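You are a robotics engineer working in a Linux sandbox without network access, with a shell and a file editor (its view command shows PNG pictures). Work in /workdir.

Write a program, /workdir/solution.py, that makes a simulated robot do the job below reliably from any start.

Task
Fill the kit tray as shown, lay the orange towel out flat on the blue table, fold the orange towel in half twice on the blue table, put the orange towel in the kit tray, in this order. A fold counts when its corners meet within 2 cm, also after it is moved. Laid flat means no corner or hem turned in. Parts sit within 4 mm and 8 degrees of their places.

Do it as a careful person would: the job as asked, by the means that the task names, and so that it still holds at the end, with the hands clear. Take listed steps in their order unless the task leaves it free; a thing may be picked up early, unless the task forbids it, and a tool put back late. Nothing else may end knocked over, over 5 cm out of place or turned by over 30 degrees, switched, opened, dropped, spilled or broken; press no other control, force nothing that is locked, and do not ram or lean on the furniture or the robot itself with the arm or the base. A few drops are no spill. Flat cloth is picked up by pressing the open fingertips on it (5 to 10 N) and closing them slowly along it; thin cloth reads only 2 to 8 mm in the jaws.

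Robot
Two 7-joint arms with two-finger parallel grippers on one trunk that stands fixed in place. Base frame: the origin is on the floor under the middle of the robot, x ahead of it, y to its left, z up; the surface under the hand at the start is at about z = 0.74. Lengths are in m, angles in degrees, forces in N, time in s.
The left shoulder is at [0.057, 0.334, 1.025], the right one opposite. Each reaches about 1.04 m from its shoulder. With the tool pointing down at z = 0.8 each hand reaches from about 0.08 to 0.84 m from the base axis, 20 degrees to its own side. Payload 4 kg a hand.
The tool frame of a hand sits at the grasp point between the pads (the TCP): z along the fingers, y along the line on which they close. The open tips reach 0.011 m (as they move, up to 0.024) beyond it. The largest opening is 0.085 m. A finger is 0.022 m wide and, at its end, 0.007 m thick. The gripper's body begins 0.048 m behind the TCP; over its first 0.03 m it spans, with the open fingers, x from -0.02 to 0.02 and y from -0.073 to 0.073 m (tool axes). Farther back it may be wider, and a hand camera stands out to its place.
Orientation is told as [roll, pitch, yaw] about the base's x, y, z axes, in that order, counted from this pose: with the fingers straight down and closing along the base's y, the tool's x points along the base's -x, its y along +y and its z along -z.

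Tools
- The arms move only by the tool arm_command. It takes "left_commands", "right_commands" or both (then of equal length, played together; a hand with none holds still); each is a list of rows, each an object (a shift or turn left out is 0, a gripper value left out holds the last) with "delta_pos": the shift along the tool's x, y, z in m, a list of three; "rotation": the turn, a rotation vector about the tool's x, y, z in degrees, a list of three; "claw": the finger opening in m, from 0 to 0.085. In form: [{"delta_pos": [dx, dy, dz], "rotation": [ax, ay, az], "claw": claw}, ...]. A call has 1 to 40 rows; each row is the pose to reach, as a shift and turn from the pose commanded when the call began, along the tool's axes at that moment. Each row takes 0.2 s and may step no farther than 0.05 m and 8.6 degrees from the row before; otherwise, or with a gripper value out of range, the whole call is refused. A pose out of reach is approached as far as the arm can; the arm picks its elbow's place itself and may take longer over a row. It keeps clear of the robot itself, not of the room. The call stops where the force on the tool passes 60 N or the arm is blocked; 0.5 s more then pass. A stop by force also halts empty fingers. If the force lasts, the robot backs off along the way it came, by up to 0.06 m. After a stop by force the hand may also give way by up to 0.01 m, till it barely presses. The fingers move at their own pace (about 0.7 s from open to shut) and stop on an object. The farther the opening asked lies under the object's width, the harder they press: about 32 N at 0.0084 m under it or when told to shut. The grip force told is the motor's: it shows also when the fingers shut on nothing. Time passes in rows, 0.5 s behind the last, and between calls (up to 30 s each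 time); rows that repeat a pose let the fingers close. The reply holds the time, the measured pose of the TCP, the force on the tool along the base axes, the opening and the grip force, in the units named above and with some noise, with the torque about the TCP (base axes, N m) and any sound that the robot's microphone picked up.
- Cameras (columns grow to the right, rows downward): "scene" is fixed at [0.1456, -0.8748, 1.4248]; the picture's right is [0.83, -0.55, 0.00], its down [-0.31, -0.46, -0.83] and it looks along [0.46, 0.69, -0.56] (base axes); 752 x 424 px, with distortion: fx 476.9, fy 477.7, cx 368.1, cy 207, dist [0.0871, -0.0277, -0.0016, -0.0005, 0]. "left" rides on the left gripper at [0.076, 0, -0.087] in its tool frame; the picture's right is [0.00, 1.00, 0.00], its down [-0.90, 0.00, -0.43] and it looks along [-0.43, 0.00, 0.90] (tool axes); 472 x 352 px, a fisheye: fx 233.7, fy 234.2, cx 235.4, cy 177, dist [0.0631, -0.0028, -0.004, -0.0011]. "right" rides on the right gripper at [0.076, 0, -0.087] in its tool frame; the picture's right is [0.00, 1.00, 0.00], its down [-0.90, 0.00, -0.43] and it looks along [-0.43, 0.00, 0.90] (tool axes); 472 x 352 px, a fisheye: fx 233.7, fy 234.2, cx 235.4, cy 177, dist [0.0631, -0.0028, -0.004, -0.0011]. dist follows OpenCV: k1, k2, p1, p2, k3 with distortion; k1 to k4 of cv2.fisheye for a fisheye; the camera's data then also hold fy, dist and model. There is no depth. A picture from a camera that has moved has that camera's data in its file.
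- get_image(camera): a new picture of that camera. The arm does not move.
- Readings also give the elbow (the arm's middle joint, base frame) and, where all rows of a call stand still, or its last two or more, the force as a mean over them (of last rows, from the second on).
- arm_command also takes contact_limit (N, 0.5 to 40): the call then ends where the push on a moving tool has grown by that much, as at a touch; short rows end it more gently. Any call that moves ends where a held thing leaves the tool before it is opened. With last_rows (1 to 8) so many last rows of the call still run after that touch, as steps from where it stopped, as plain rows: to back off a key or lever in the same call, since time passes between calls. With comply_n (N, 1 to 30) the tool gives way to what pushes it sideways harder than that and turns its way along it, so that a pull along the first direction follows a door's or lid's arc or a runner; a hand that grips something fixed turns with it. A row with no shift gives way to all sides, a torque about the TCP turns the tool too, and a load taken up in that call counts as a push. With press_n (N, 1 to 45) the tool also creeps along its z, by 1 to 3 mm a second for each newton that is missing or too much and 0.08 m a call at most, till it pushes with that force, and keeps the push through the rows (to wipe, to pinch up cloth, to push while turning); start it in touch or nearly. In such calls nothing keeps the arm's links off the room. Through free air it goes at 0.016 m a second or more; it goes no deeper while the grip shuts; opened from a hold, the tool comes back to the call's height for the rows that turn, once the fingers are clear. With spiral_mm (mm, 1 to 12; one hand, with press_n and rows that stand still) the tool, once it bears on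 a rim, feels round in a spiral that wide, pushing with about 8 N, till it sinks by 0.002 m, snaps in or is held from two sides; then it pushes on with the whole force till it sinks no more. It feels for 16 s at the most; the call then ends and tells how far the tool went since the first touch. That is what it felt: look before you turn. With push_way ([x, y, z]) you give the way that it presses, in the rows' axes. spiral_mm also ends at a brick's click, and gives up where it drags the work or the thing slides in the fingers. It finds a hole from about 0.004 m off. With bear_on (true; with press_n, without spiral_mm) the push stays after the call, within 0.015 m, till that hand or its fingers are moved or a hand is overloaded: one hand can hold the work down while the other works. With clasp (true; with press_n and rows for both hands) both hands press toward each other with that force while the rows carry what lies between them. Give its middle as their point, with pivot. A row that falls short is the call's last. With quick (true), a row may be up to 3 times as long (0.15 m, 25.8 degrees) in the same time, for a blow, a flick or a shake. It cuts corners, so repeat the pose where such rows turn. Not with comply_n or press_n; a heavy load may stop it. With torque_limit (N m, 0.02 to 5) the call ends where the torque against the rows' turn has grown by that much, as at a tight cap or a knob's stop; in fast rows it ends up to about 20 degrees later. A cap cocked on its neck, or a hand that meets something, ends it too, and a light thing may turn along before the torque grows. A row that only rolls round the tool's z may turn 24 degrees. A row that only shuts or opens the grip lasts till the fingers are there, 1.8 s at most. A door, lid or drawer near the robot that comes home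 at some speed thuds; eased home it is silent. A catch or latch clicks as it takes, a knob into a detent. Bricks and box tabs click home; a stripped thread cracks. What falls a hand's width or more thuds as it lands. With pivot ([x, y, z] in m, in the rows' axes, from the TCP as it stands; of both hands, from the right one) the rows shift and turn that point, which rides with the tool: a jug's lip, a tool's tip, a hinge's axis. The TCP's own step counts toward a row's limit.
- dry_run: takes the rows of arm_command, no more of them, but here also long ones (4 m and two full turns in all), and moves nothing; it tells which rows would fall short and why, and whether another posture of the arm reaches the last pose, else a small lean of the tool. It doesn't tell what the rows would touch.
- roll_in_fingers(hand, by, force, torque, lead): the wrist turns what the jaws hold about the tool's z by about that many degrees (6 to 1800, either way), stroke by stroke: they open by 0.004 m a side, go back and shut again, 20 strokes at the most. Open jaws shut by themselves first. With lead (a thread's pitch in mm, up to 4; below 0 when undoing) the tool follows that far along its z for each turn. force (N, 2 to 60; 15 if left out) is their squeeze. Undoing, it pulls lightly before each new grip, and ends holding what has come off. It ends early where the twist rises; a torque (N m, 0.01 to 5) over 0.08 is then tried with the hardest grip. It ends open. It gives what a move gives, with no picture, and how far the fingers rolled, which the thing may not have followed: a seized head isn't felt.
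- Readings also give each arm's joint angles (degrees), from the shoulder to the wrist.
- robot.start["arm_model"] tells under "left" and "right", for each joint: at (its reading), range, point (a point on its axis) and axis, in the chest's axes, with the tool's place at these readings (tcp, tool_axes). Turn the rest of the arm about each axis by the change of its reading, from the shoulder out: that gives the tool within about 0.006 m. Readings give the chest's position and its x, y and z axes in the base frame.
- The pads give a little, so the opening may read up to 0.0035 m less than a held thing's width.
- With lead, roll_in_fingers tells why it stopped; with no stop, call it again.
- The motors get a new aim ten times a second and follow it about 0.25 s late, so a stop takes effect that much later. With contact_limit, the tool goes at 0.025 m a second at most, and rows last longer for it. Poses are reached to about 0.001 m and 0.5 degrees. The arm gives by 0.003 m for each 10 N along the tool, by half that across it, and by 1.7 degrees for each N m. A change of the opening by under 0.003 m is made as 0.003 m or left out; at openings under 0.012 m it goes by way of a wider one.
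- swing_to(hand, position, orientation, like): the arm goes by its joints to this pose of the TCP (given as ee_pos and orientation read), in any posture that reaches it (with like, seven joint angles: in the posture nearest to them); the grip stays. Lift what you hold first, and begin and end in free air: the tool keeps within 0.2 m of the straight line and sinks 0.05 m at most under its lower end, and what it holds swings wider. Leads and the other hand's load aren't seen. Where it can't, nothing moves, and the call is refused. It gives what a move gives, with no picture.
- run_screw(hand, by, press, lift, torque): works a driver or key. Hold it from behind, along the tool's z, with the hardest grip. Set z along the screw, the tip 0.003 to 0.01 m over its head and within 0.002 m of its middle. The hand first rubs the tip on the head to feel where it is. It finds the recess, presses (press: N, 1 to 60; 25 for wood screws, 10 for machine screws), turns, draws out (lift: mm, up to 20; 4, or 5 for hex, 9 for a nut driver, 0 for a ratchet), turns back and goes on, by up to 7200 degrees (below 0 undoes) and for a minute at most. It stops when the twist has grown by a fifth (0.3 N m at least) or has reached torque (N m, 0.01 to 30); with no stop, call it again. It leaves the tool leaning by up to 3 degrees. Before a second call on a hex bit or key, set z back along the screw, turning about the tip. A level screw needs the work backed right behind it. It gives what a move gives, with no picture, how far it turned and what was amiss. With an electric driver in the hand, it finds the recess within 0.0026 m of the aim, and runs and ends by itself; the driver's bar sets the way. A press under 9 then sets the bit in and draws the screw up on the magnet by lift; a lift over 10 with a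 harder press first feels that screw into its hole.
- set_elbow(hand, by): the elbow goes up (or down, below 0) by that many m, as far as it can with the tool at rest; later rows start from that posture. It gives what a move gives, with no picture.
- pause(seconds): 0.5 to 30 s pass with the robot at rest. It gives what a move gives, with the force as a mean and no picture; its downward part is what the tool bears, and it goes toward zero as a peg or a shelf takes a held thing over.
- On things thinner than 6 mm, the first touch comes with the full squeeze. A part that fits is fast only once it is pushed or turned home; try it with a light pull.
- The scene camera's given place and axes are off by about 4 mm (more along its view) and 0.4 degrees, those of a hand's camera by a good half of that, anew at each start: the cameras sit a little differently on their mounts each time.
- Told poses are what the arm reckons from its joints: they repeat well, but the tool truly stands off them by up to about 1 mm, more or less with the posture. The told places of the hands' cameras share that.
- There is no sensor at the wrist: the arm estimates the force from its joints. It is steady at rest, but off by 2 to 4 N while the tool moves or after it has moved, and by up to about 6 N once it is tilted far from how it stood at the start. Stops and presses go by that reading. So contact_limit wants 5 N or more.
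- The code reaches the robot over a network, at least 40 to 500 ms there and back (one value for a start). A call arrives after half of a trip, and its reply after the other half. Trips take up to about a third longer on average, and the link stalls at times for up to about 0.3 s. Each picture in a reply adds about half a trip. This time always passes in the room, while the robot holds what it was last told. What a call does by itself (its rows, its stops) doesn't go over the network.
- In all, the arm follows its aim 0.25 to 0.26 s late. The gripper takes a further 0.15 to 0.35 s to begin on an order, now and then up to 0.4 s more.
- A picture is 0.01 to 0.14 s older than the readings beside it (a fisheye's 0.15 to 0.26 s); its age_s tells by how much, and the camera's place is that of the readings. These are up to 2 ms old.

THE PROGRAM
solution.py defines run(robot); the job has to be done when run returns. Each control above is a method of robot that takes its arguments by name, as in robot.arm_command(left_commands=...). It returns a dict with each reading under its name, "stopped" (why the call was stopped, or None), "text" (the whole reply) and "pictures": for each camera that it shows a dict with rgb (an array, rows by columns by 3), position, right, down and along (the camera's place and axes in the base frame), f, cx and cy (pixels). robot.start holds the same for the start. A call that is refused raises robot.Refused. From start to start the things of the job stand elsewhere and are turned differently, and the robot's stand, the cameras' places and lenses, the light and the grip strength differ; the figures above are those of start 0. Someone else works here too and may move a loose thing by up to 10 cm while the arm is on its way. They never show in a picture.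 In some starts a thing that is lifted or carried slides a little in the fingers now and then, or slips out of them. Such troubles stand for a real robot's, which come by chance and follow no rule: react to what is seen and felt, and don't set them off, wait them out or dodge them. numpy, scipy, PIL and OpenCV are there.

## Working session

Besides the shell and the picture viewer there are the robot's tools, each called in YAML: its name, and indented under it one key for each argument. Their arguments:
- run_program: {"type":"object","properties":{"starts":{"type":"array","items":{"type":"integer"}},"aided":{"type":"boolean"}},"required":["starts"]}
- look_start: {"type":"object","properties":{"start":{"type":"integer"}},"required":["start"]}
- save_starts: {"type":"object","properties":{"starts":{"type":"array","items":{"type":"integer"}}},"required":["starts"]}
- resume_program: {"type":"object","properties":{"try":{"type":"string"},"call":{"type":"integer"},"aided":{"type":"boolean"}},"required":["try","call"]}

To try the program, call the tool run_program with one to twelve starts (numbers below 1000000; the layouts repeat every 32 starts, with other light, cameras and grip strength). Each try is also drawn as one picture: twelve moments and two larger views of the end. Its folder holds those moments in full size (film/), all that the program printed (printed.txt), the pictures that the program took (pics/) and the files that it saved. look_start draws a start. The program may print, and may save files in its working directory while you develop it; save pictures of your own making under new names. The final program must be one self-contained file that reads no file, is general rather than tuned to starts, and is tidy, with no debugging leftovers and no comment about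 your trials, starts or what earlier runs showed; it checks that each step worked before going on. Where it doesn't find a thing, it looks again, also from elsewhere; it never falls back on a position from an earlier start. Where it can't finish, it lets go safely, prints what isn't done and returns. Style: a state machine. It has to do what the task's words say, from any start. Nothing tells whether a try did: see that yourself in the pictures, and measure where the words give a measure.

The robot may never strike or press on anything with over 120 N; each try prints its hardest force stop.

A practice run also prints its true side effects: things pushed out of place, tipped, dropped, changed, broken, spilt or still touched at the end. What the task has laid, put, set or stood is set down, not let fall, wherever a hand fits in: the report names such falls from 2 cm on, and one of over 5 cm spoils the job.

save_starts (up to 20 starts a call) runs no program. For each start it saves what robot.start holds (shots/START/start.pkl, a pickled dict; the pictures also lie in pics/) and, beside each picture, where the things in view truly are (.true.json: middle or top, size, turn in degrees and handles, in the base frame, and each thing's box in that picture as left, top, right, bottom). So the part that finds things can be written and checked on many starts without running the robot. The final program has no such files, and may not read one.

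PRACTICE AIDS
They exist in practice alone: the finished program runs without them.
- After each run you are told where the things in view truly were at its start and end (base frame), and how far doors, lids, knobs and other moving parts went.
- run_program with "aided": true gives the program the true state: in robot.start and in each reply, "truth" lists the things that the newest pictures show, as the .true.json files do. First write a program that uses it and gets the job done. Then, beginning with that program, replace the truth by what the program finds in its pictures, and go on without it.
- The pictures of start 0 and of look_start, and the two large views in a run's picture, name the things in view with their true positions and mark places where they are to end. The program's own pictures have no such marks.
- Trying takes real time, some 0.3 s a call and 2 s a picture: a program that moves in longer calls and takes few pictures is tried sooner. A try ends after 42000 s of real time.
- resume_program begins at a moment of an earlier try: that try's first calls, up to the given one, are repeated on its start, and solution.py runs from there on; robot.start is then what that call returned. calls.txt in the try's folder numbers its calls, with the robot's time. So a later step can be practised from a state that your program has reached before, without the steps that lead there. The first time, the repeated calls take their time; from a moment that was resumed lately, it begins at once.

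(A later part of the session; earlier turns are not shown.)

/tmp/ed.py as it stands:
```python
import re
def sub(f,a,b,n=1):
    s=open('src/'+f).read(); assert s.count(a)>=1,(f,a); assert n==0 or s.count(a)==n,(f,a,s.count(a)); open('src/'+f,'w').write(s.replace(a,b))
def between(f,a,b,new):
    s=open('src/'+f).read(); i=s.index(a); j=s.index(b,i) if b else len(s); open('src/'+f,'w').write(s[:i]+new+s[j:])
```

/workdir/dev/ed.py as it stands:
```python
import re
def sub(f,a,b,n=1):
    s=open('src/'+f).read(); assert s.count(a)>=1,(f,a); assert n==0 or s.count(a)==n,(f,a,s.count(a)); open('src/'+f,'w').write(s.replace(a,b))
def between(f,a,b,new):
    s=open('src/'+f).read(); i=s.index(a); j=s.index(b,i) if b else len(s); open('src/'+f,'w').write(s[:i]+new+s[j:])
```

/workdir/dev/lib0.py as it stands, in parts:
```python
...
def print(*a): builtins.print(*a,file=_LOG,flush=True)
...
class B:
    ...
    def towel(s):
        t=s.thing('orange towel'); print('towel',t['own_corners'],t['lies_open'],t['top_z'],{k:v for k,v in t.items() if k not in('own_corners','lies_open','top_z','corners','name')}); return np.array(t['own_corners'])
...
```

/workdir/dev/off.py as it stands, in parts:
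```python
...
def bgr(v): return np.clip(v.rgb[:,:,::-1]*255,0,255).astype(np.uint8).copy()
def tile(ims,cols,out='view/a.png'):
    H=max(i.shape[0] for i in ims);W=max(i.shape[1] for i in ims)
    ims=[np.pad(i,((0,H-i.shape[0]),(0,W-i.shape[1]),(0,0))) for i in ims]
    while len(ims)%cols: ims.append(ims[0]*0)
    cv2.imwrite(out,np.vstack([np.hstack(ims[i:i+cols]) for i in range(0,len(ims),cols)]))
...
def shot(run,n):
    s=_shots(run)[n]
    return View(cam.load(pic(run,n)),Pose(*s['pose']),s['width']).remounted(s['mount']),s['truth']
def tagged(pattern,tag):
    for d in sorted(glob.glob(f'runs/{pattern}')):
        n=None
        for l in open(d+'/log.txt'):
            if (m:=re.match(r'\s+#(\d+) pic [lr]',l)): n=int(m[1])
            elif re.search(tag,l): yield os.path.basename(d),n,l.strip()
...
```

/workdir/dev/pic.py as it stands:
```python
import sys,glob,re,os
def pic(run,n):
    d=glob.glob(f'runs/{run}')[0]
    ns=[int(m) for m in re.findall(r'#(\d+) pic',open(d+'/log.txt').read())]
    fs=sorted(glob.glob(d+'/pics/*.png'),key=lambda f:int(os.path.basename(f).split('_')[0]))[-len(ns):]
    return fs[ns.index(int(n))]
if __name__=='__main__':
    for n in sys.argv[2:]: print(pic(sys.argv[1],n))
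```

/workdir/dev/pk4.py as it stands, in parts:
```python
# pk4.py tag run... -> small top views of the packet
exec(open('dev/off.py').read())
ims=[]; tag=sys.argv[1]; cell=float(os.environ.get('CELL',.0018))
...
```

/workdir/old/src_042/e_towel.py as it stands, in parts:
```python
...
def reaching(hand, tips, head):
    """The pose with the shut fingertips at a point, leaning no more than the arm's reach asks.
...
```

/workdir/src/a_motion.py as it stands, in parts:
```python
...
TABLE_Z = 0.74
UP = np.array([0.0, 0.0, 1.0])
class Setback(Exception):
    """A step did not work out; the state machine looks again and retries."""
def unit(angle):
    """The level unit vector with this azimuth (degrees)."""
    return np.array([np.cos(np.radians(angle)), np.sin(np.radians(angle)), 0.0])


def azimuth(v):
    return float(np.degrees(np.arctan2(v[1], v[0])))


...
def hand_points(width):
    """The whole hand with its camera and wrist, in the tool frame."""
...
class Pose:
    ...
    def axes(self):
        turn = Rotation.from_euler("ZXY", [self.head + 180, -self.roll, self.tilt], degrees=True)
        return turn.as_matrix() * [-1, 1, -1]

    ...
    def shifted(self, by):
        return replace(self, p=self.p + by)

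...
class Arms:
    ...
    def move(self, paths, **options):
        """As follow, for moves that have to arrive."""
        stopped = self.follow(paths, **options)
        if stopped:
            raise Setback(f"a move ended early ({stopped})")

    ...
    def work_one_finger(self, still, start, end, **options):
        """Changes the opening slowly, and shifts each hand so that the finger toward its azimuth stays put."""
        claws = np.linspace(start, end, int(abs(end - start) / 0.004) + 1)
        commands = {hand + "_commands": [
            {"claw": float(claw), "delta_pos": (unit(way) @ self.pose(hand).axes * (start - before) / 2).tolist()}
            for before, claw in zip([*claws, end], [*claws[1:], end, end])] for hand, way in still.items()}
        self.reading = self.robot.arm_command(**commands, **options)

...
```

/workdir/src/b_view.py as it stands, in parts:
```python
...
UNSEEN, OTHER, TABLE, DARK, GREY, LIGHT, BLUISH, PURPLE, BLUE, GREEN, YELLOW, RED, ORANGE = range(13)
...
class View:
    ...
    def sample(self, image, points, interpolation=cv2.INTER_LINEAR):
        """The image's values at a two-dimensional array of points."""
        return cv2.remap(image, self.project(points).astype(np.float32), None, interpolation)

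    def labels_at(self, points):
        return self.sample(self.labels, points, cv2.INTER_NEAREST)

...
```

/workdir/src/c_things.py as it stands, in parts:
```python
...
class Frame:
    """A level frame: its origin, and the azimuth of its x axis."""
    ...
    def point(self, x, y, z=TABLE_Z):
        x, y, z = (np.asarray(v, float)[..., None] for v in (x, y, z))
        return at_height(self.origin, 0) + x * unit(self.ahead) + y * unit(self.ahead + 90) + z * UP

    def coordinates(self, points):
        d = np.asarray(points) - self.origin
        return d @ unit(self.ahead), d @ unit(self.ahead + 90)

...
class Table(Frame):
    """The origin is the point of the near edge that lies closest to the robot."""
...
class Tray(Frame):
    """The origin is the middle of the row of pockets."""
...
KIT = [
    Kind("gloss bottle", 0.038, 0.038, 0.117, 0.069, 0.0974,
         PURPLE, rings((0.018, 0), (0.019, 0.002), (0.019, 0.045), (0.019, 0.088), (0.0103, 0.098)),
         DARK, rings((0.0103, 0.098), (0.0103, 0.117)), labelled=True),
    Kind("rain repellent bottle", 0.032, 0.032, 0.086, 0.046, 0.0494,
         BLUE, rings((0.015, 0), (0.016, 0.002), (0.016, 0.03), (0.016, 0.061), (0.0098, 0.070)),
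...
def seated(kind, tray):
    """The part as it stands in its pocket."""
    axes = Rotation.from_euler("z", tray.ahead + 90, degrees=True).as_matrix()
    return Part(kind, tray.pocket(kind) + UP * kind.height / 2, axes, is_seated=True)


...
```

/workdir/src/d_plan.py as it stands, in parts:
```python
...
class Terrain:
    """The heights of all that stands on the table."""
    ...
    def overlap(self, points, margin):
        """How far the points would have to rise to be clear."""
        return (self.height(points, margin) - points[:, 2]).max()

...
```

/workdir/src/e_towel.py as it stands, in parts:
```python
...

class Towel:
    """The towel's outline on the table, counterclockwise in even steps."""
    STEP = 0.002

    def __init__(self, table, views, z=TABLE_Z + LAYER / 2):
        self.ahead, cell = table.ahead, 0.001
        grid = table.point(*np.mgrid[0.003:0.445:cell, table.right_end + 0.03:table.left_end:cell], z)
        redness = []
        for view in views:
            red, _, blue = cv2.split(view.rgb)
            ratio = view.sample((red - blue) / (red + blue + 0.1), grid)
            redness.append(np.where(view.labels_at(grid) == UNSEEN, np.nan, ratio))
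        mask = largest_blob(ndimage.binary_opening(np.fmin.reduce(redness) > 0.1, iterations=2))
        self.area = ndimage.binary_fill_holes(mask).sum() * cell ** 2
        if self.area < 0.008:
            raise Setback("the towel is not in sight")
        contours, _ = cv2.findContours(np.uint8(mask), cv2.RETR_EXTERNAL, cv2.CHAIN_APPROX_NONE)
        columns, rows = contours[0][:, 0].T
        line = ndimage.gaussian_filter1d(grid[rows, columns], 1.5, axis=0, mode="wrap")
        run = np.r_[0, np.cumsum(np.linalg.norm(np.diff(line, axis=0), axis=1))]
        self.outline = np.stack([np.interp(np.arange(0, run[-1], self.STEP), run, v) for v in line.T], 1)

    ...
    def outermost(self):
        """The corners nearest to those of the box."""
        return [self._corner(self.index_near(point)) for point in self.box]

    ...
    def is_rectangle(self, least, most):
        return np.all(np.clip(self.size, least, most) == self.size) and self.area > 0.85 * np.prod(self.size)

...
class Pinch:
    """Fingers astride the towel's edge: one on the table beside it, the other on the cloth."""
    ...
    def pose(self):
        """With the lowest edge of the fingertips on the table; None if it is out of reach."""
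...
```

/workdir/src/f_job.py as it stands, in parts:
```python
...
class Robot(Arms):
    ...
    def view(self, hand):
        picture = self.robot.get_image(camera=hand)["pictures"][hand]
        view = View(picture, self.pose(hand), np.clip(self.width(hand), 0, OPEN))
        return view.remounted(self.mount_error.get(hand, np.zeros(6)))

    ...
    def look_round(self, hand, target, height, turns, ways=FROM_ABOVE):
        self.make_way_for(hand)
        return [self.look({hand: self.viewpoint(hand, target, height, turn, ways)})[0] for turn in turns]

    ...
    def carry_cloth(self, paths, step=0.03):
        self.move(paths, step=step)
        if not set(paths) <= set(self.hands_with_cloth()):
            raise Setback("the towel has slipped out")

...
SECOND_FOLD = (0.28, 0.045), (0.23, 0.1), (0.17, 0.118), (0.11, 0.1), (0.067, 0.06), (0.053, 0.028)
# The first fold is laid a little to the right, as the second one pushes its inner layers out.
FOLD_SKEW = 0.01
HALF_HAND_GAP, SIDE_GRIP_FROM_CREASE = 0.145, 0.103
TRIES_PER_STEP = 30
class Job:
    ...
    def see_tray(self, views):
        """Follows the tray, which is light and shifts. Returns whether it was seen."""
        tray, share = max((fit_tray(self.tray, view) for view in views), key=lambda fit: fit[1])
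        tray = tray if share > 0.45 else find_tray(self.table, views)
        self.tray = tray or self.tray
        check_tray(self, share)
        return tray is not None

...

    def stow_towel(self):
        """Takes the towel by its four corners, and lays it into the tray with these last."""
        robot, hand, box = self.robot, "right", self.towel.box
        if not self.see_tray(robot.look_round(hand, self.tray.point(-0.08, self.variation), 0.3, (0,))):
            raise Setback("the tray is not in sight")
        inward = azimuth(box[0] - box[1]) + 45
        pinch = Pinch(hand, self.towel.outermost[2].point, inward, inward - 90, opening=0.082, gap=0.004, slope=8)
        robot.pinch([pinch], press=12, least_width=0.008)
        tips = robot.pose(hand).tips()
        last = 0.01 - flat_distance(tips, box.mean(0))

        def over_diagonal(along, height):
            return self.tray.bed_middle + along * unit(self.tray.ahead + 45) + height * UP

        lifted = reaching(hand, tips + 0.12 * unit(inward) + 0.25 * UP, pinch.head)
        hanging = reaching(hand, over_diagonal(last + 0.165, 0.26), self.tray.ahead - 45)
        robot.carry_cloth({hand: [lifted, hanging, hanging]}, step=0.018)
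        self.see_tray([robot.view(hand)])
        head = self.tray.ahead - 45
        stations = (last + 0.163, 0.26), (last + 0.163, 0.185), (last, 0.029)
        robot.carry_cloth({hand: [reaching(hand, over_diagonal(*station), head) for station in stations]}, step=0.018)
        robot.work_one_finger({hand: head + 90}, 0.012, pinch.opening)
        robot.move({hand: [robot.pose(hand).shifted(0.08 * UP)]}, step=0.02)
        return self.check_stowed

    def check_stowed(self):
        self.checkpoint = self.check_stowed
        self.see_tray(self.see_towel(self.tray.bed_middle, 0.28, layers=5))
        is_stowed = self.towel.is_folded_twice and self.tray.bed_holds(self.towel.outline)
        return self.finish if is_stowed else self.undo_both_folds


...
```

```bash
cd /workdir && cat > /tmp/gl.py <<'E'
exec(open('dev/off.py').read())
ims=[]
for run in ['052_start81','054_start109','054_start110','052_start82','054_start113','054_start114','052_start83']:
    r,n,l=list(tagged(run,'^GLANCE'))[-1]
    v,T=shot(run,n); im=bgr(v); cv2.putText(im,run,(2,12),0,.5,(0,255,255)); ims.append(im)
r,n,l=list(tagged('053_start100','^TOWEL5'))[-1]; ims.append(bgr(shot(r,n)[0]))
tile([cv2.resize(i,None,fx=.85,fy=.85) for i in ims],4)
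E
rm -f view/a.png; python3 /tmp/gl.py
```

```text
(no output)
```

View /workdir/view/a.png

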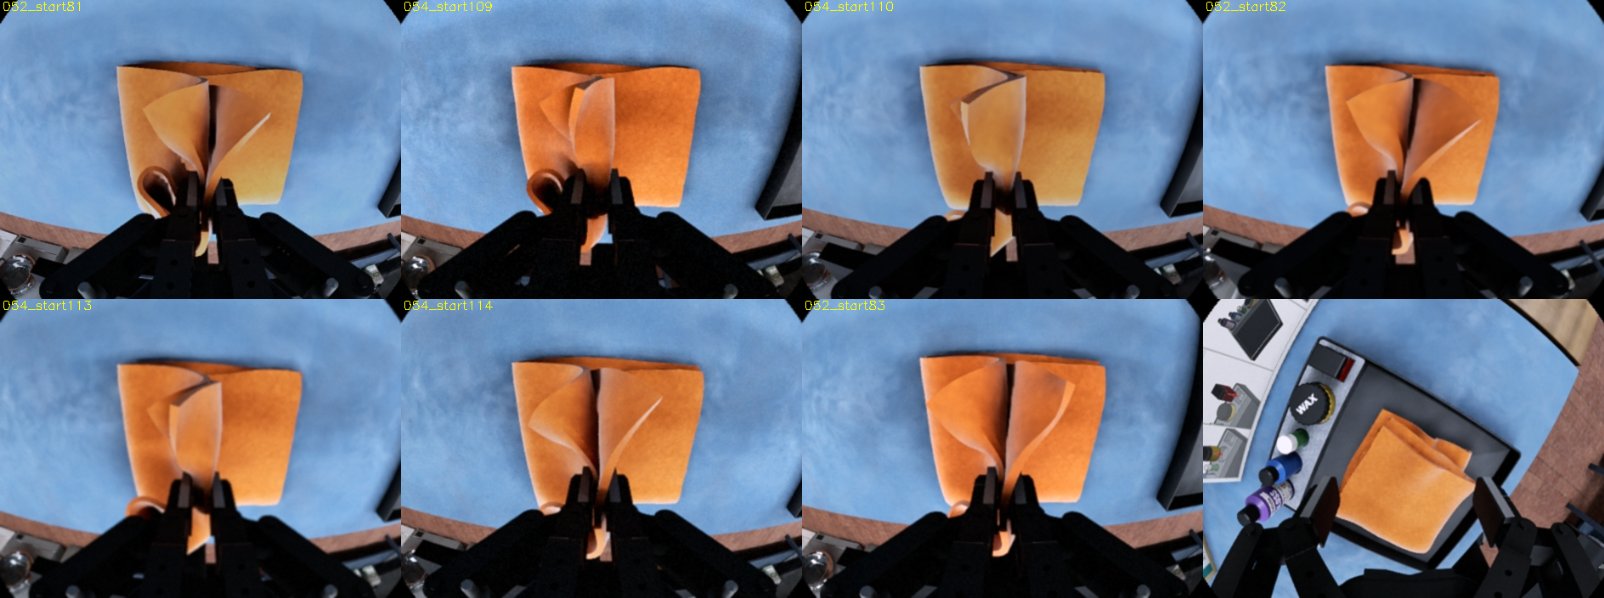

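```bash
cd /workdir && cat src/d_plan.py && sed -n 1,110p src/c_things.py
```

```text
# ---------------------------------------------------------------- planning the parts' moves

class Terrain:
    """The heights of all that stands on the table."""
    CELL, CORNER, SHAPE = 0.002, np.array([-0.2, -1.0]), (450, 1000)
    CROWDING = ((0.0, np.inf), (0.002, 4.0), (0.004, 2.2), (0.008, 1.2), (0.014, 0.5))  # gap, cost

    def __init__(self, table, tray, parts, heaps, failed_poses):
        self.table, self.failed_poses = table, failed_poses
        x, y = np.indices(self.SHAPE) * self.CELL + self.CORNER[:, None, None]
        behind, beside = x - Table.FREE_DEPTH, y - table.coordinates(tray.origin)[1]
        card = np.clip(2.5 * behind, 0, 0.27) * (beside < 0.29)
        carton = 0.125 * (behind > 0.06) * (beside < 0.64)
        covered = cv2.fillPoly(np.zeros(self.SHAPE, np.uint8), [self._cells(heap)[:, ::-1] for heap in heaps], 1)
        depth = cv2.distanceTransform(covered, cv2.DIST_L2, 3) * self.CELL
        heap = covered * np.minimum(0.02 + 0.8 * depth, 0.08)
        heights = np.maximum(tray.surface_z(table.point(x, y)), TABLE_Z + np.max([card, carton, heap], axis=0))
        for part in parts:
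            for solid in (part.place(part.kind.body), part.place(part.kind.cap)):
                tiers = np.zeros(self.SHAPE)
                for level in np.unique(solid[:, 2].round(3)):
                    convex_fill(tiers, self._cells(solid[solid[:, 2] > level - 0.001])[:, ::-1], level)
                heights = np.maximum(heights, tiers)
        self._swollen = {0: np.float32(heights)}

    def _cells(self, points):
        cells = (np.stack(self.table.coordinates(points), -1) - self.CORNER) / self.CELL
        return np.clip(np.round(cells), 0, np.subtract(self.SHAPE, 1)).astype(np.int32)

    def height(self, points, margin):
        """The greatest height within the margin around each point."""
        reach = round(margin / self.CELL)
        if reach not in self._swollen:
            disc = cv2.getStructuringElement(cv2.MORPH_ELLIPSE, (2 * reach + 1,) * 2)
            self._swollen[reach] = cv2.dilate(self._swollen[0], disc)
        cells = self._cells(points)
        return self._swollen[reach][cells[..., 0], cells[..., 1]]

    def overlap(self, points, margin):
        """How far the points would have to rise to be clear."""
        return (self.height(points, margin) - points[:, 2]).max()

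    def awkwardness(self, hand, pose, opening):
        """The cost of lowering the hand into this pose; infinite where it can't be done."""
        if not (in_reach(hand, pose) and in_reach(hand, pose.shifted(0.1 * UP))):
            return np.inf
        points = pose.p + hand_points(opening) @ pose.axes.T
        crowding = next((cost for margin, cost in self.CROWDING if self.overlap(points, margin) > -0.002), 0.0)
        failures = sum(flat_distance(pose.p, failed.p) < 0.03 and abs(pose.axes - failed.axes).max() < 0.15
                       for failed in self.failed_poses)
        return crowding + 1.5 * failures + (pose.tilt / 35) ** 2 + (wrist_turn(hand, pose) / 110) ** 2

    def free_spots(self, radius):
        spots = self.table.point(*np.mgrid[0.07:0.34:0.025, -0.9:0.9:0.025]).reshape(-1, 3)
        return spots[self.table.carries(spots, 0.06) & (self.height(spots, radius) < TABLE_Z + 0.002)]


@dataclass(frozen=True)
class Grasp:
    """A way to hold a part: the hand's pose with the part where it now is."""
    hand: str
    pose: Pose
    part: Part
    play: float = 0.022  # how much wider than the part the fingers open
    cost: float = 0.0

    @property
    def span(self):
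        across_width = abs(self.part.axes[:, 0] @ self.pose.axes[:, 1]) > 0.7
        return self.part.kind.width if across_width else self.part.kind.length

    @property
    def opening(self):
        return self.span + self.play

    def is_held_at(self, width):
        return abs(width - self.span + self.part.kind.give) < 0.004

    def carried_to(self, pose):
        """Where the part is once the hand has gone to that pose."""
        turn = pose.axes @ self.pose.axes.T
        return Part(self.part.kind, pose.p + turn @ (self.part.middle - self.pose.p), turn @ self.part.axes)

    def pitch(self):
        """How far the part leans toward the camera; as much more tilt stands it up."""
        axis = self.part.axes[:, 2]
        return np.degrees(np.arctan2(axis @ unit(self.pose.head), axis[2]))

    def setting_on(self, spot, head, tilt):
        """The pose that rests the part on the spot."""
        pose = Pose(self.pose.p, head, tilt)
        part = self.carried_to(pose)
        return pose.shifted(spot - at_height(part.middle, part.points[:, 2].min()))


@dataclass(frozen=True)
class Transfer:
    grasp: Grasp
    place: Pose
    cost: float
    into_pocket: bool = False


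POCKET_PLAY = 0.004  # how far the fingers must at least open among the seated parts
NUDGE_OPENING = 0.008
LEAST_TILT, MOST_TILT = -36, 66


def grasps_of(part, terrain):
    kind = part.kind
    if abs(part.lean - 90) < 75:
        heads, tilts = azimuth(part.axes[:, 2]) + np.array([0, 180]), (-35, -25, 0, 15, 30, 45, 55, 62)
        levels = kind.grip_height, kind.height / 2, 0.014
    else:
        heads = azimuth(part.axes[:, 0]) + np.arange(0, 360, 15 if kind.is_round else 90)
        tilts = (0, 10, 20, 30, 40, 50, 60) if part.lean < 90 else (-35, -28, 0, 25, 55, 62)
        levels = [kind.grip_height if part.lean < 90 else kind.height - kind.grip_height]
    bites = [bite for bite in (0.015, 0.009, 0.003) if bite + kind.height - kind.grip_height > 0.010]

    def ways(hand, head, tilt, level, bite):
        for play in (0.022, 0.009):
            pose = Pose.of_tips(part.place(UP * level), wrap(head), tilt, width=kind.width)
            grasp = Grasp(hand, pose.shifted(bite * pose.axes[:, 2]), part, play)
            cost = terrain.awkwardness(hand, grasp.pose, grasp.opening)
            if cost < np.inf and not part.contains_any(grasp.pose.p + hand_points(grasp.opening) @ pose.axes.T):
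                yield replace(grasp, cost=cost + 100 * (0.015 - bite) + 150 * (0.022 - play))

    found = [cheapest(ways(*way)) for way in itertools.product(HANDS, heads, tilts, levels, bites)]
    return sorted(filter(None, found), key=lambda grasp: grasp.cost)


def cheapest(options):
    return min((o for o in options if o and o.cost < np.inf), key=lambda o: o.cost, default=None)


def unlike(grasps):
    """The cheapest of the grasps that hold the part the same way."""
    kept = {}
    for grasp in grasps:
        depth = round(np.linalg.norm(grasp.pose.p - grasp.part.place(np.zeros(3))), 3)
        kept.setdefault((grasp.hand, grasp.span, depth, round(grasp.pose.tilt + grasp.pitch())), grasp)
    return list(kept.values())


def plan_insertion(grasps, tray, terrain):
    def options(grasp):
        kind, tilt = grasp.part.kind, grasp.pose.tilt + grasp.pitch()
        squared = 0 if grasp.span == kind.width else 90
        for turn in range(0, 360, 15 if kind.is_round else 180) if LEAST_TILT < tilt < MOST_TILT else ():
            place = grasp.setting_on(tray.pocket(kind), wrap(tray.ahead + squared + turn), tilt)
            cost = terrain.awkwardness(grasp.hand, place, grasp.span + POCKET_PLAY)
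            yield Transfer(grasp, place, grasp.cost + cost, into_pocket=True)

    return cheapest(option for grasp in unlike(grasps) for option in options(grasp))


def plan_set_down(grasp, tilt, spots, terrain, turns=range(-120, 121, 30)):
    """The best way to rest the part, with the hand at this tilt, on the first spot that allows it."""
    for spot in spots if LEAST_TILT < tilt < MOST_TILT else ():
        places = [grasp.setting_on(spot, azimuth(spot - SHOULDER[grasp.hand]) + turn, tilt) for turn in turns]
        best = cheapest(Transfer(grasp, place, grasp.cost + terrain.awkwardness(grasp.hand, place, grasp.opening))
                        for place in places)
        if best:
            return best
    return None


def nearest(spots, point, count):
    return spots[np.argsort(np.linalg.norm(spots - point, axis=1))[:count]]


def plan_handover(grasps, tray, terrain):
    """Moves the part to a spot from where a hand can take it on to its pocket."""
    part = grasps[0].part
    spots = terrain.free_spots(part.kind.length / 2 + 0.035)
    stretch = [np.linalg.norm((spots - SHOULDER[hand])[:, :2], axis=1) for hand in HANDS]
    spots = spots[np.argsort(np.max(stretch, axis=0))[:24:4]]
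    options = []
    for grasp, spot in itertools.product(unlike(grasps)[:3], spots):
        for turns in [range(-120, 121, 30)] if part.kind.is_round else [(-30,), (30,), (90,)]:
            first = plan_set_down(grasp, grasp.pose.tilt + grasp.pitch(), [spot], terrain, turns)
            second = first and plan_insertion(grasps_of(grasp.carried_to(first.place), terrain), tray, terrain)
            if second:
                options.append(replace(first, cost=first.cost + second.cost))
        if len(options) >= 3:
            break
    return cheapest(options)


def plan_righting(grasps, terrain):
    """Stands a fallen part up, or else lays it so that this can be done next."""
    part = grasps[0].part
    spots = terrain.free_spots(0.06)
    handy = nearest(spots, terrain.table.point(0.12, 0.0), 12)
    choices = np.vstack([nearest(spots, part.middle, 6), handy])
    if part.lean > 135:
        return cheapest(plan_set_down(grasp, grasp.pose.tilt + by, choices, terrain)
                        for grasp in unlike(grasps) for by in (90, -90))
    standing = cheapest(plan_set_down(grasp, grasp.pose.tilt + grasp.pitch(), choices, terrain) for grasp in grasps)
    return standing or cheapest(
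        plan_set_down(grasp, grasp.pose.tilt + grasp.pitch() - 90 * np.sign(grasp.pitch()), handy, terrain,
                      (-30, 0, 30) if grasp.pitch() < 0 else (-120, 120)) for grasp in grasps)


def plan_transfer(part, tray, terrain):
    """The next move on the part's way into its pocket, or None."""
    grasps = grasps_of(part, terrain)
    if not grasps:
        return None
    if part.lean > 15:
        return plan_righting(grasps, terrain)
    direct = plan_insertion(grasps, tray, terrain)
    if direct and direct.cost < 3:
        return direct
    handover = plan_handover(grasps, tray, terrain)
    return cheapest([direct, handover and replace(handover, cost=handover.cost + 1)])


def plan_nudge(part, terrain):
    """Rolls or slides a hemmed-in part toward open ground, under the fingertips."""
    rolls = part.kind.is_round and abs(part.lean - 90) < 30
    ways = azimuth(part.axes[:, 2]) + np.array([90, -90]) if rolls else np.arange(0, 360, 45)
    crest = at_height(part.middle, part.points[:, 2].max())
    handy = terrain.table.point(0.15, 0.0)
    options = []
    leads = -0.006, -0.002, 0.002  # of the fingertips over the part's crest
    for way, hand, turn, tilt, lead in itertools.product(ways, HANDS, (0, 90, 180, 270), (0, 15, 30), leads):
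        if terrain.overlap(part.points + 0.012 * unit(way), 0.0) > 0.006:
            continue
        hemmed = np.mean(terrain.height(part.points + 0.02 * unit(way), 0.02) > part.points[:, 2].min() + 0.008)
        start = Pose.of_tips(crest + lead * unit(way), wrap(way + turn), tilt, width=NUDGE_OPENING)
        end = start.shifted((0.012 - 2 * lead) * unit(way))
        cost = sum(terrain.awkwardness(hand, pose, NUDGE_OPENING) for pose in (start, end))
        cost += 40 * hemmed + 100 * flat_distance(part.middle + 0.01 * unit(way), handy) + 400 * lead
        options.append(Transfer(Grasp(hand, start, part), end, cost))
    return cheapest(options)


def lowest_route(start, goal, hand, tilt, radius, terrain):
    """A way over the table that goes round things rather than over them."""
    table = terrain.table
    spots = table.point(*np.mgrid[0:0.47:0.01, -0.9:0.9:0.01])
    stretch = np.linalg.norm((spots - SHOULDER[hand])[..., :2], axis=-1)
    ends = [flat_distance(end, SHOULDER[hand]) for end in (start, goal)]
    closest, farthest = min(0.3 + WRIST_BEHIND_TCP * np.sin(np.radians(tilt)), *ends), max(0.68, *ends)
    toll = (1 + 150 * (terrain.height(spots, radius) - TABLE_Z) + 3 * ~table.carries(spots, 0.06)
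            + 10 * ~table.carries(spots, 0.025) + 100 * ((stretch < closest) | (stretch > farthest))).ravel()
    spots = spots.reshape(-1, 3)
    a, b = cKDTree(spots).query_pairs(0.023, output_type="ndarray").T
    roads = csr_matrix(((toll[a] + toll[b]) * np.linalg.norm(spots[a] - spots[b], axis=1), (a, b)), (len(spots),) * 2)
    first, last = (np.linalg.norm((spots - end)[:, :2], axis=1).argmin() for end in (start, goal))
    _, onward = dijkstra(roads, directed=False, indices=last, return_predecessors=True)
    route = [first]
    while route[-1] != last:
        route.append(onward[route[-1]])
    return np.vstack([at_height(start, TABLE_Z), spots[route[1:-1]], at_height(goal, TABLE_Z)])


def carry_path(grasp, start, end, terrain, clearance=0.011):
    """Poses that take the part from above one pose to above the other, close over what is below it."""
    hand, kind = grasp.hand, grasp.part.kind
    route = lowest_route(start.p, end.p, hand, max(start.tilt, end.tilt), kind.length / 2 + 0.02, terrain)
    travelled = np.r_[0, np.cumsum(np.linalg.norm(np.diff(route, axis=0), axis=1) + 1e-6)]
    turns = wrist_turn(hand, start), wrist_turn(hand, end)
    count = int(max(travelled[-1] / 0.018, np.hypot(turns[1] - turns[0], end.tilt - start.tilt) / 5)) + 2
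    poses, heights = [], []
    for share in np.linspace(0, 1, count):
        p = np.array([np.interp(share * travelled[-1], travelled, column) for column in route.T])
        bearing, turn = azimuth(p - SHOULDER[hand]), np.interp(share, (0, 1), turns)
        tilt = np.interp(share, (0, 1), (start.tilt, end.tilt))
        eased = [Pose(at_height(p, start.p[2] + 0.05), bearing + less, tilt) for less in np.linspace(turn, 0, 21)]
        pose = next((pose for pose in eased if in_reach(hand, pose)), None) or within_reach(hand, eased[0])
        load = np.vstack([pose.p + hand_points(grasp.span) @ pose.axes.T, grasp.carried_to(pose).points])
        poses.append(pose)
        rise = terrain.overlap(load, 0.008)
        hurdle = load[:, 2].min() + rise - TABLE_Z
        heights.append(pose.p[2] + rise + clearance + min(hurdle, 0.04) * (0.2 if grasp.part.lean < 15 else 0.7))
    heights = ndimage.maximum_filter1d(heights, 3)
    return [replace(pose, p=at_height(pose.p, z)) for pose, z in zip(poses, heights)]


# ---------------------------------------------------------------- table and tray

@dataclass(frozen=True)
class Frame:
    """A level frame: its origin, and the azimuth of its x axis."""
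    origin: np.ndarray
    ahead: float

    def point(self, x, y, z=TABLE_Z):
        x, y, z = (np.asarray(v, float)[..., None] for v in (x, y, z))
        return at_height(self.origin, 0) + x * unit(self.ahead) + y * unit(self.ahead + 90) + z * UP

    def coordinates(self, points):
        d = np.asarray(points) - self.origin
        return d @ unit(self.ahead), d @ unit(self.ahead + 90)

    def nudged(self, x, y, turn):
        return replace(self, origin=self.point(x, y), ahead=self.ahead + turn)


@dataclass(frozen=True)
class Table(Frame):
    """The origin is the point of the near edge that lies closest to the robot."""
    right_end: float
    left_end: float

    FREE_DEPTH = 0.39  # the card and the carton stand behind this

    def carries(self, points, margin=0.0):
        x, y = self.coordinates(points)
        return (x > margin) & (x < 0.55) & (y > self.right_end + margin) & (y < self.left_end - margin)


def find_table(views):
    grid = Frame(np.zeros(3), 0).point(*np.mgrid[0:1.3:0.004, -1.2:1.2:0.004])
    blue = np.any([view.labels_at(grid) == TABLE for view in views], axis=0)
    points = grid[largest_blob(ndimage.binary_opening(blue, iterations=3))]
    if len(points) < 6000:
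        raise Setback("the blue table is not in sight")
    outline = points[cv2.convexHull(np.float32(points[:, :2]), returnPoints=False).ravel()]
    sides = [(a, b) for a, b in itertools.combinations(outline, 2) if flat_distance(a, b) > 0.3]

    def support(side):
        normal = unit(wrap(azimuth(side[1] - side[0]) + 90, 180))
        depth = (points - side[0]) @ normal
        return np.count_nonzero(abs(depth) < 0.008) if depth.min() > -0.008 and side[0] @ normal > 0.1 else 0

    a, b = max(sides, key=support)
    ahead = wrap(azimuth(b - a) + 90, 180)
    along = outline @ unit(ahead + 90)
    return Table(unit(ahead) * (a @ unit(ahead)), ahead, along.min(), along.max())


class Tray(Frame):
    """The origin is the middle of the row of pockets."""
    FLOOR_Z, SEAT_Z, INSERT_Z, RIM_Z = 0.744, 0.748, 0.770, 0.772
    HALF_WIDTH, NEAR_END, FAR_END, WALL = 0.126, -0.282, 0.038, 0.005
    INSERT_HALF_DEPTH = 0.034

    def pocket(self, kind):
        return self.point(0, kind.pocket_y, self.SEAT_Z)

    @property
    def bed_middle(self):
        """The bed is the dark compartment that takes the towel."""
        return self.point((self.NEAR_END - self.INSERT_HALF_DEPTH) / 2, 0)

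    def bed_corners(self):
        return self.point([self.NEAR_END, -self.INSERT_HALF_DEPTH] * 2,
                          [self.HALF_WIDTH] * 2 + [-self.HALF_WIDTH] * 2, self.RIM_Z)

    def bed_holds(self, points):
        x, y = self.coordinates(points)
        return x.min() > self.NEAR_END and x.max() < -self.INSERT_HALF_DEPTH and abs(y).max() < self.HALF_WIDTH

    def surface_z(self, points):
        """The height of the tray, or of the table beside it, under these points."""
        x, y = self.coordinates(points)
        inside = np.minimum(np.minimum(x - self.NEAR_END, self.FAR_END - x), self.HALF_WIDTH - abs(y))
        return np.select([inside < 0, inside < self.WALL, x > -self.INSERT_HALF_DEPTH],
                         [TABLE_Z, self.RIM_Z, self.INSERT_Z], self.FLOOR_Z)


@lru_cache
def insert_edges():
    """Points on the edges of the light insert, and the directions toward their light side."""
    def rectangle(y, half_x, half_y, light):
        for sign in (1, -1):
            for s in np.arange(0.003 - half_y, half_y - 0.002, 0.003):
                yield sign * half_x, y + s, sign * light, 0
            for s in np.arange(0.003 - half_x, half_x - 0.002, 0.003):
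                yield s, y + sign * half_y, 0, sign * light

    rows = list(rectangle(0, Tray.INSERT_HALF_DEPTH, Tray.HALF_WIDTH - 0.0035, -1))
    for kind in KIT:
        if kind.is_round:
            radius = kind.width / 2 + 0.001
            rows += [(radius * np.cos(a), kind.pocket_y + radius * np.sin(a), np.cos(a), np.sin(a))
                     for a in np.arange(0, 2 * np.pi, 0.003 / radius)]
        else:
            rows += rectangle(kind.pocket_y, kind.length / 2 + 0.001, kind.width / 2 + 0.001, 1)
    return np.array(rows).T


def fit_tray(guess, view):
    """Lays the insert's edges over the picture. Returns the tray and the share of edges that show."""
    x, y, toward_x, toward_y = insert_edges()
    brightness = np.ascontiguousarray(view.rgb[..., 0])
```

```bash
cd /workdir && grep -n -i "force\b\|stopped" runs/054_start105/log.txt | grep -v contact_limit | cut -c1-420 | head -5; n=$(grep -n -i "stopped" runs/054_start105/log.txt | grep -v contact_limit | head -1 | cut -d: -f1); sed -n "$((n-12)),$((n+22))p" runs/054_start105/log.txt | sed 's/ q \[[^]]*\]//' | cut -c1-200
```

```text
343:   #220 494.1 r [0.6239, -0.4063, 0.8076] [0.0, 30.3, 105.5] F [-0.2, -0.5, -0.7] w 0.0392 2.7 q [42, 66, 68, 91, -41, 47, -49]  ['stops so far: 1, the hardest at 60 N', 'stopped in row 11 (right hand): the force on the tool passed its limit at 60 N (the readings are from after the stop); the commanded pose is now the measured one']
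344:SETBACK a move ended early (stopped in row 11 (right hand): the force on the tool passed its limit at 60 N (the readings are from after the stop); the commanded pose is now the measured one)
385:   #248 546.9 r [0.6254, -0.3695, 0.8154] [-0.2, -0.3, 152.8] F [-0.6, -0.7, 0.3] w 0.0317 0.1 q [20, 55, 48, 79, -43, 65, 7]  ['stops so far: 1, the hardest at 60 N', 'stopped in row 10 (right hand): the held thing left the tool; the commanded pose is now the measured one']
386:SETBACK a move ended early (stopped in row 10 (right hand): the held thing left the tool; the commanded pose is now the measured one)
STATE pick_part
   #212 468.9 l [0.3667, 0.7763, 1.0415] [-0.1, 15.2, -125.1] F [1.6, -1.3, -0.2] w 0.0851 0.0  
   #213 475.8 r [0.6427, 0.227, 0.8335] [0.0, 30.2, -174.5] F [-0.3, -1.2, -0.4] w 0.072 0.1  
   #214 476.6 r [0.642, 0.2271, 0.8334] [-0.1, 30.1, -174.5] F [-0.2, -0.7, -0.6] w 0.072 0.1  
   #215 pic right
PART appli again q0.73 [-0.2 -0.2  0. ] lean 0/0 yaw 0
   #216 478.4 r [0.6432, 0.2251, 0.8236] [-0.1, 30.1, -174.5] F [-0.6, -0.7, 0.0] w 0.0641 0.1  
   #217 480.3 r [0.641, 0.2256, 0.7917] [-0.1, 30.1, -174.5] F [0.0, -0.3, -0.5] w 0.0641 0.0 {'contact_limit': 12} 
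   #218 482.8 r [0.6421, 0.2252, 0.7931] [0.4, 29.9, -174.2] F [-0.1, -0.5, 0.8] w 0.0347 11.8  
STATE carry_part
CARRY 58 [0.011 0.011 0.011 0.011 0.011 0.011 0.011 0.011 0.011 0.011 0.011 0.011 0.011 0.049 0.049 0.016 0.016 0.016 0.049 0.049]
   #219 491.5 r [0.605, -0.2727, 0.8385] [0.0, 29.8, 124.6] F [-0.8, -1.3, -1.8] w 0.0347 11.9  
   #220 494.1 r [0.6239, -0.4063, 0.8076] [0.0, 30.3, 105.5] F [-0.2, -0.5, -0.7] w 0.0392 2.7  ['stops so far: 1, the hardest at 60 N', 'stopped in row 11 (right hand): the force on the tool passed i
SETBACK a move ended early (stopped in row 11 (right hand): the force on the tool passed its limit at 60 N (the readings are from after the stop); the commanded pose is now the measured one)
STATE recover
   #221 498.1 r [0.6141, -0.2509, 0.8173] [0.0, 30.3, -171.4] F [-0.8, -0.6, -1.8] w 0.0347 12.5  ['stops so far: 1, the hardest at 60 N']
   #222 499.8 r [0.6147, -0.2499, 0.8036] [0.0, 30.3, -171.4] F [-0.7, -1.1, 0.0] w 0.0347 12.4 {'contact_limit': 7} ['stops so far: 1, the hardest at 60 N', "stopped in row 5 (right hand): the force 
   #223 501.0 r [0.6142, -0.2507, 0.8036] [0.0, 30.3, -171.4] F [0.2, -0.7, -0.8] w 0.0464 0.0  ['stops so far: 1, the hardest at 60 N']
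   #224 501.8 l [0.3667, 0.7762, 1.0416] [-0.1, 15.2, -125.1] F [-0.5, -0.9, -0.4] w 0.0851 0.1  ['stops so far: 1, the hardest at 60 N']
   #225 503.1 r [0.6131, -0.2513, 0.9307] [0.0, 30.3, -171.4] F [0.2, 0.0, -1.5] w 0.0464 0.0  ['stops so far: 1, the hardest at 60 N']
   #226 508.1 r [0.3685, -0.7766, 1.038] [-0.2, 14.8, 125.1] F [-0.5, -0.7, -1.2] w 0.0851 0.0  ['stops so far: 1, the hardest at 60 N']
   #227 509.9 r [0.3674, -0.7762, 1.0401] [0.2, 15.0, 124.9] F [0.0, 0.1, -1.1] w 0.0851 0.1  ['stops so far: 1, the hardest at 60 N']
STATE survey
   #228 513.3 l [0.5857, 0.4011, 1.0786] [-0.2, 11.9, -172.7] F [1.4, 0.0, -0.3] w 0.0851 0.1  ['stops so far: 1, the hardest at 60 N']
   #228 513.3 r [0.6002, -0.4341, 1.081] [-0.1, 12.0, 169.4] F [-0.9, -1.1, 0.2] w 0.0851 0.0  ['stops so far: 1, the hardest at 60 N']
   #229 514.1 l [0.5855, 0.4016, 1.0789] [-0.2, 11.9, -172.7] F [1.4, -0.1, -0.3] w 0.0851 0.2  ['stops so far: 1, the hardest at 60 N']
   #229 514.1 r [0.5997, -0.4346, 1.0809] [-0.2, 12.1, 169.3] F [-1.0, -1.1, 0.2] w 0.0851 0.0  ['stops so far: 1, the hardest at 60 N']
   #230 pic left
   #231 pic right
   #232 517.1 l [0.5849, 0.1368, 1.0797] [0.0, 12.0, -178.4] F [0.9, 0.6, 0.4] w 0.0851 0.1  ['stops so far: 1, the hardest at 60 N']
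   #233 517.9 l [0.5849, 0.1376, 1.08] [0.1, 12.1, -178.3] F [1.1, 0.5, 0.3] w 0.0851 0.0  ['stops so far: 1, the hardest at 60 N']
   #234 pic left
TRAY share 0.74 [ 1.  -1.7] -0.4
PART appli survey [ 2.  -0.1  0. ] lean 0/0 yaw 0
STATE choose_move
```

```bash
cd /workdir && cp -r src old/src_054 && cat > /tmp/e.py <<'E'
exec(open('dev/ed.py').read())
sub('d_plan.py',"clearance + min(hurdle, 0.04) * (0.2 if grasp.part.lean < 15 else 0.7))","clearance + min(2 * hurdle, 0.0075 if grasp.part.lean < 15 else 0.024))")
sub('e_towel.py','''        contours, _ = cv2.findContours(np.uint8(mask)''','''        self.is_smooth = min(deepest_shadow(view, grid, mask, cell) for view in views) < 0.1
        contours, _ = cv2.findContours(np.uint8(mask)''')
sub('e_towel.py','''class Towel:''','''def deepest_shadow(view, grid, mask, cell):
    """How much darker than its surroundings the darkest line well inside the mask is."""
    inside = ndimage.distance_transform_edt(ndimage.binary_fill_holes(mask) & (view.labels_at(grid) != UNSEEN))
    light = np.log(view.sample(np.ascontiguousarray(view.rgb[..., 0]), grid) + 0.02)
    shadow = ndimage.gaussian_filter(light, 0.008 / cell) - ndimage.gaussian_filter(light, 0.002 / cell)
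    return shadow[inside > 0.032 / cell].max(initial=0.0)


class Towel:''')
sub('e_towel.py','''self.is_smooth = min(deepest''','''self.is_smooth = max(deepest''')
sub('e_towel.py','''        return np.all(np.clip(self.size, least, most) == self.size) and self.area > 0.85 * np.prod(self.size)''',
'''        return (self.is_smooth and np.all(np.clip(self.size, least, most) == self.size)
                and self.area > 0.85 * np.prod(self.size))''')
between('f_job.py','    def stow_towel','    def check_stowed','''    def stow_towel(self):
        """Takes the towel by its four corners and draws it over the rim into the tray."""
        robot, hand, box = self.robot, "right", self.towel.box
        if not self.see_tray(robot.look_round(hand, self.tray.point(-0.08, self.variation), 0.3, (0,))):
            raise Setback("the tray is not in sight")
        packet, bed = Frame(box.mean(0), azimuth(box[0] - box[1]) - 90), Frame(self.tray.bed_middle, self.tray.ahead)
        pinch = Pinch(hand, self.towel.outermost[2].point, packet.ahead + 135, packet.ahead + 45,
                      opening=0.082, gap=0.004, slope=8)
        robot.pinch([pinch], press=12, least_width=0.008)
        tips, head = robot.pose(hand).tips(), bed.ahead + STOWING_TURN
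        x, y = packet.coordinates(tips)
        path = [reaching(hand, bed.point(x + ahead, y + left, TABLE_Z + height), head)
                for ahead, left, height in STOWING_PATH]
        robot.carry_cloth({hand: [reaching(hand, tips + 0.02 * UP, pinch.head), *path]}, step=0.018)
        robot.work_one_finger({hand: head + 90}, 0.012, pinch.opening)
        robot.move({hand: [robot.pose(hand).shifted(0.08 * UP)]}, step=0.02)
        return self.check_stowed

''')
sub('f_job.py','''# The first fold is laid a little''','''# The fingertips ahead and left of their last place, and their height. The push back squares the layers.
STOWING_PATH = ((-0.005, 0.26, 0.05), (-0.005, 0.19, 0.075), (-0.005, 0.12, 0.07), (-0.005, 0.0, 0.06),
                (0.005, -0.02, 0.029), (-0.005, 0.005, 0.029))
STOWING_TURN = 63
# The first fold is laid a little''')
sub('f_job.py','FOLD_SKEW = 0.01','FOLD_SKEW = 0.008')
sub('f_job.py','0.145, 0.103','0.145, 0.103')
E
python3 /tmp/e.py; cat > /tmp/cl.py <<'E'
exec(open('dev/off.py').read())
log=lambda *a:None
table=Table(np.array([.43,0,0]),0,-.75,.6); tray=Tray(np.array([.752,-.42,0]),0)
ter=Terrain(table,tray,[seated(k,tray) for k in KIT],[],[])
bed=Frame(tray.bed_middle,0)
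for x,y in((.045,-.045),(.05,-.04)):
  for head in (63,55):
    st=[(-.005,.26,.05),(-.005,.19,.075),(-.005,.15,.072),(-.005,.12,.07),(-.005,.06,.065),(-.005,0,.06),(.005,-.02,.029),(.005,-.03,.029),(.005,-.04,.029),(-.005,.005,.029)]
    def gap(p,w):
        pts=p.p+hand_points(w)@p.axes.T
        return next((m for m in range(0,40,2) if ter.overlap(pts,m/1e3)>0),40)
    o=[gap(reaching('right',bed.point(x+a,y+b,TABLE_Z+h),head),.012) for a,b,h in st]
    p=reaching('right',bed.point(x-.005,y+.005,TABLE_Z+.029),head)
    print(x,head,o,[gap(p.shifted((w-.012)/2*unit(head-90)),w) for w in (.03,.05,.07,.082)])
E
python3 /tmp/cl.py; sed -n 1,116p src/b_view.py
```

```text
0.045 63 [40, 40, 40, 40, 40, 40, 40, 32, 22, 40] [40, 40, 28, 20]
0.045 55 [40, 40, 40, 40, 40, 40, 40, 30, 20, 40] [40, 40, 32, 22]
0.05 63 [40, 40, 40, 40, 40, 40, 40, 36, 26, 40] [40, 36, 22, 14]
0.05 55 [40, 40, 40, 40, 40, 40, 40, 36, 26, 40] [40, 40, 28, 16]

# ---------------------------------------------------------------- pictures

UNSEEN, OTHER, TABLE, DARK, GREY, LIGHT, BLUISH, PURPLE, BLUE, GREEN, YELLOW, RED, ORANGE = range(13)
TABLE_COLOUR = np.float32([0.45, 0.61, 0.79])


def classify(rgb):
    """Colour classes of a picture that is balanced on the table's blue."""
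    hue, sat, value = cv2.split(cv2.cvtColor(rgb, cv2.COLOR_RGB2HSV))
    coloured = sat * value > 0.07
    grey = ~coloured | (value < 0.22) | (sat < 0.31 + 0.25 * np.maximum(0, 0.7 - value))
    yellow_from = 65 - 40 * sat
    rules = [(BLUE, coloured & (abs(hue - 217) < 14) & (sat > 0.70 - 0.1 * value)),
             (TABLE, ~grey & (hue > 195) & (hue < 217)),
             (BLUISH, ~grey & (hue >= 217) & (hue <= 231)),
             (PURPLE, coloured & (abs(hue - 262) < 31) & (sat > 0.31)),
             (GREEN, coloured & (abs(hue - 145) < 45) & (sat > 0.25)),
             (RED, coloured & (abs(wrap(hue + 12)) < 20) & (sat > 0.45)),
             (YELLOW, coloured & (hue > yellow_from) & (hue < 85) & (sat > 0.25)),
             (ORANGE, coloured & (hue > 8) & (hue <= yellow_from) & (sat > 0.25)),
             (DARK, grey & (value < 0.3)),
             (GREY, grey & (value < 0.62)),
             (LIGHT, grey)]
    return np.select([mask for _, mask in rules], [label for label, _ in rules], OTHER).astype(np.uint8)


def largest_blob(mask):
    labels, count = ndimage.label(mask)
    return labels == 1 + np.argmax(np.bincount(labels.ravel())[1:]) if count else mask


def convex_fill(canvas, pixels, value):
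    hull = cv2.convexHull(np.round(np.clip(pixels, -1e4, 1e4) * 16).astype(np.int32))
    cv2.fillConvexPoly(canvas, hull, value, shift=4)


def climb(score, start, steps, halvings):
    """Pattern search for the greatest score. Returns the place and its score."""
    place, steps = np.array(start, float), np.array(steps, float)
    best = score(place)
    for _ in range(halvings):
        for _ in range(12):
            before = best
            for move in np.vstack([np.diag(steps), -np.diag(steps)]):
                if move.any() and (value := score(place + move)) > best:
                    place, best = place + move, value
            if best == before:
                break
        steps /= 2
    return place, best


class View:
    """One picture of a hand camera, with its geometry and colour classes."""

    def __init__(self, picture, pose, width):
        self.pose, self.width = pose, width
        self.position = np.array(picture["position"])
        self.axes = np.array([picture[name] for name in ("right", "down", "along")])
        self.focus = np.array([picture["f"], picture["fy"]])
        self.centre = np.array([picture["cx"], picture["cy"]])
        self.lens = np.poly1d([*picture["dist"][::-1], 1.0])
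        rgb = cv2.GaussianBlur(np.asarray(picture["rgb"], np.float32) / 255, (0, 0), 0.6)
        self.rgb = rgb * self._balance(rgb)
        self.labels = classify(self.rgb)
        self._blank_hand()

    def remounted(self, mount_error):
        """The same picture, with the camera shifted and turned on its mount."""
        view = copy.copy(self)
        view.position = self.position + self.pose.axes @ mount_error[:3]
        view.axes = Rotation.from_rotvec(self.pose.axes @ mount_error[3:], degrees=True).apply(self.axes)
        return view

    def project(self, points):
        d = (np.asarray(points) - self.position) @ self.axes.T
        across = np.hypot(d[..., 0], d[..., 1]) + 1e-12
        angle = np.minimum(np.arctan2(across, d[..., 2]), 1.5)
        return d[..., :2] * (angle * self.lens(angle ** 2) / across)[..., None] * self.focus + self.centre

    def on_plane(self, pixels, z):
        """Where the rays through these pixels meet a level plane."""
        d = (np.asarray(pixels, float) - self.centre) / self.focus
        bent = np.linalg.norm(d, axis=-1, keepdims=True) + 1e-12
        angles = np.linspace(0, 1.5, 300)
        angle = np.interp(bent, angles * self.lens(angles ** 2), angles)
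        ray = np.concatenate([d / bent * np.sin(angle), np.cos(angle)], -1) @ self.axes
        return self.position + ray * (z - self.position[2]) / np.minimum(ray[..., 2:], -1e-3)

    def sample(self, image, points, interpolation=cv2.INTER_LINEAR):
        """The image's values at a two-dimensional array of points."""
        return cv2.remap(image, self.project(points).astype(np.float32), None, interpolation)

    def labels_at(self, points):
        return self.sample(self.labels, points, cv2.INTER_NEAREST)

    @staticmethod
    def _balance(rgb):
        hue, sat, value = cv2.split(cv2.cvtColor(rgb, cv2.COLOR_RGB2HSV))
        table = (abs(hue - 205) < 25) & (sat > 0.12) & (value > 0.35)
        if table.sum() < 500:
            return np.ones(3, np.float32)
        chroma = sat * value
        table &= chroma > 0.75 * np.percentile(chroma[table], 80)
        return TABLE_COLOUR / np.median(rgb[table], axis=0)

    def _blank_hand(self):
        hidden = np.zeros_like(self.labels)
        for box in finger_boxes(self.width):
            convex_fill(hidden, self.project(self.pose.p + box @ self.pose.axes.T), 1)
        rows, columns = np.indices(hidden.shape)
        right, down = (columns - self.centre[0]) / self.focus[0], (rows - self.centre[1]) / self.focus[1]
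        hidden[(np.hypot(right, down) > 1.18) | (down > 0.58) | ((down > 0.4) & (abs(right) > 0.4))] = 1
        self.labels[cv2.dilate(hidden, np.ones((7, 7), np.uint8)) > 0] = UNSEEN
```

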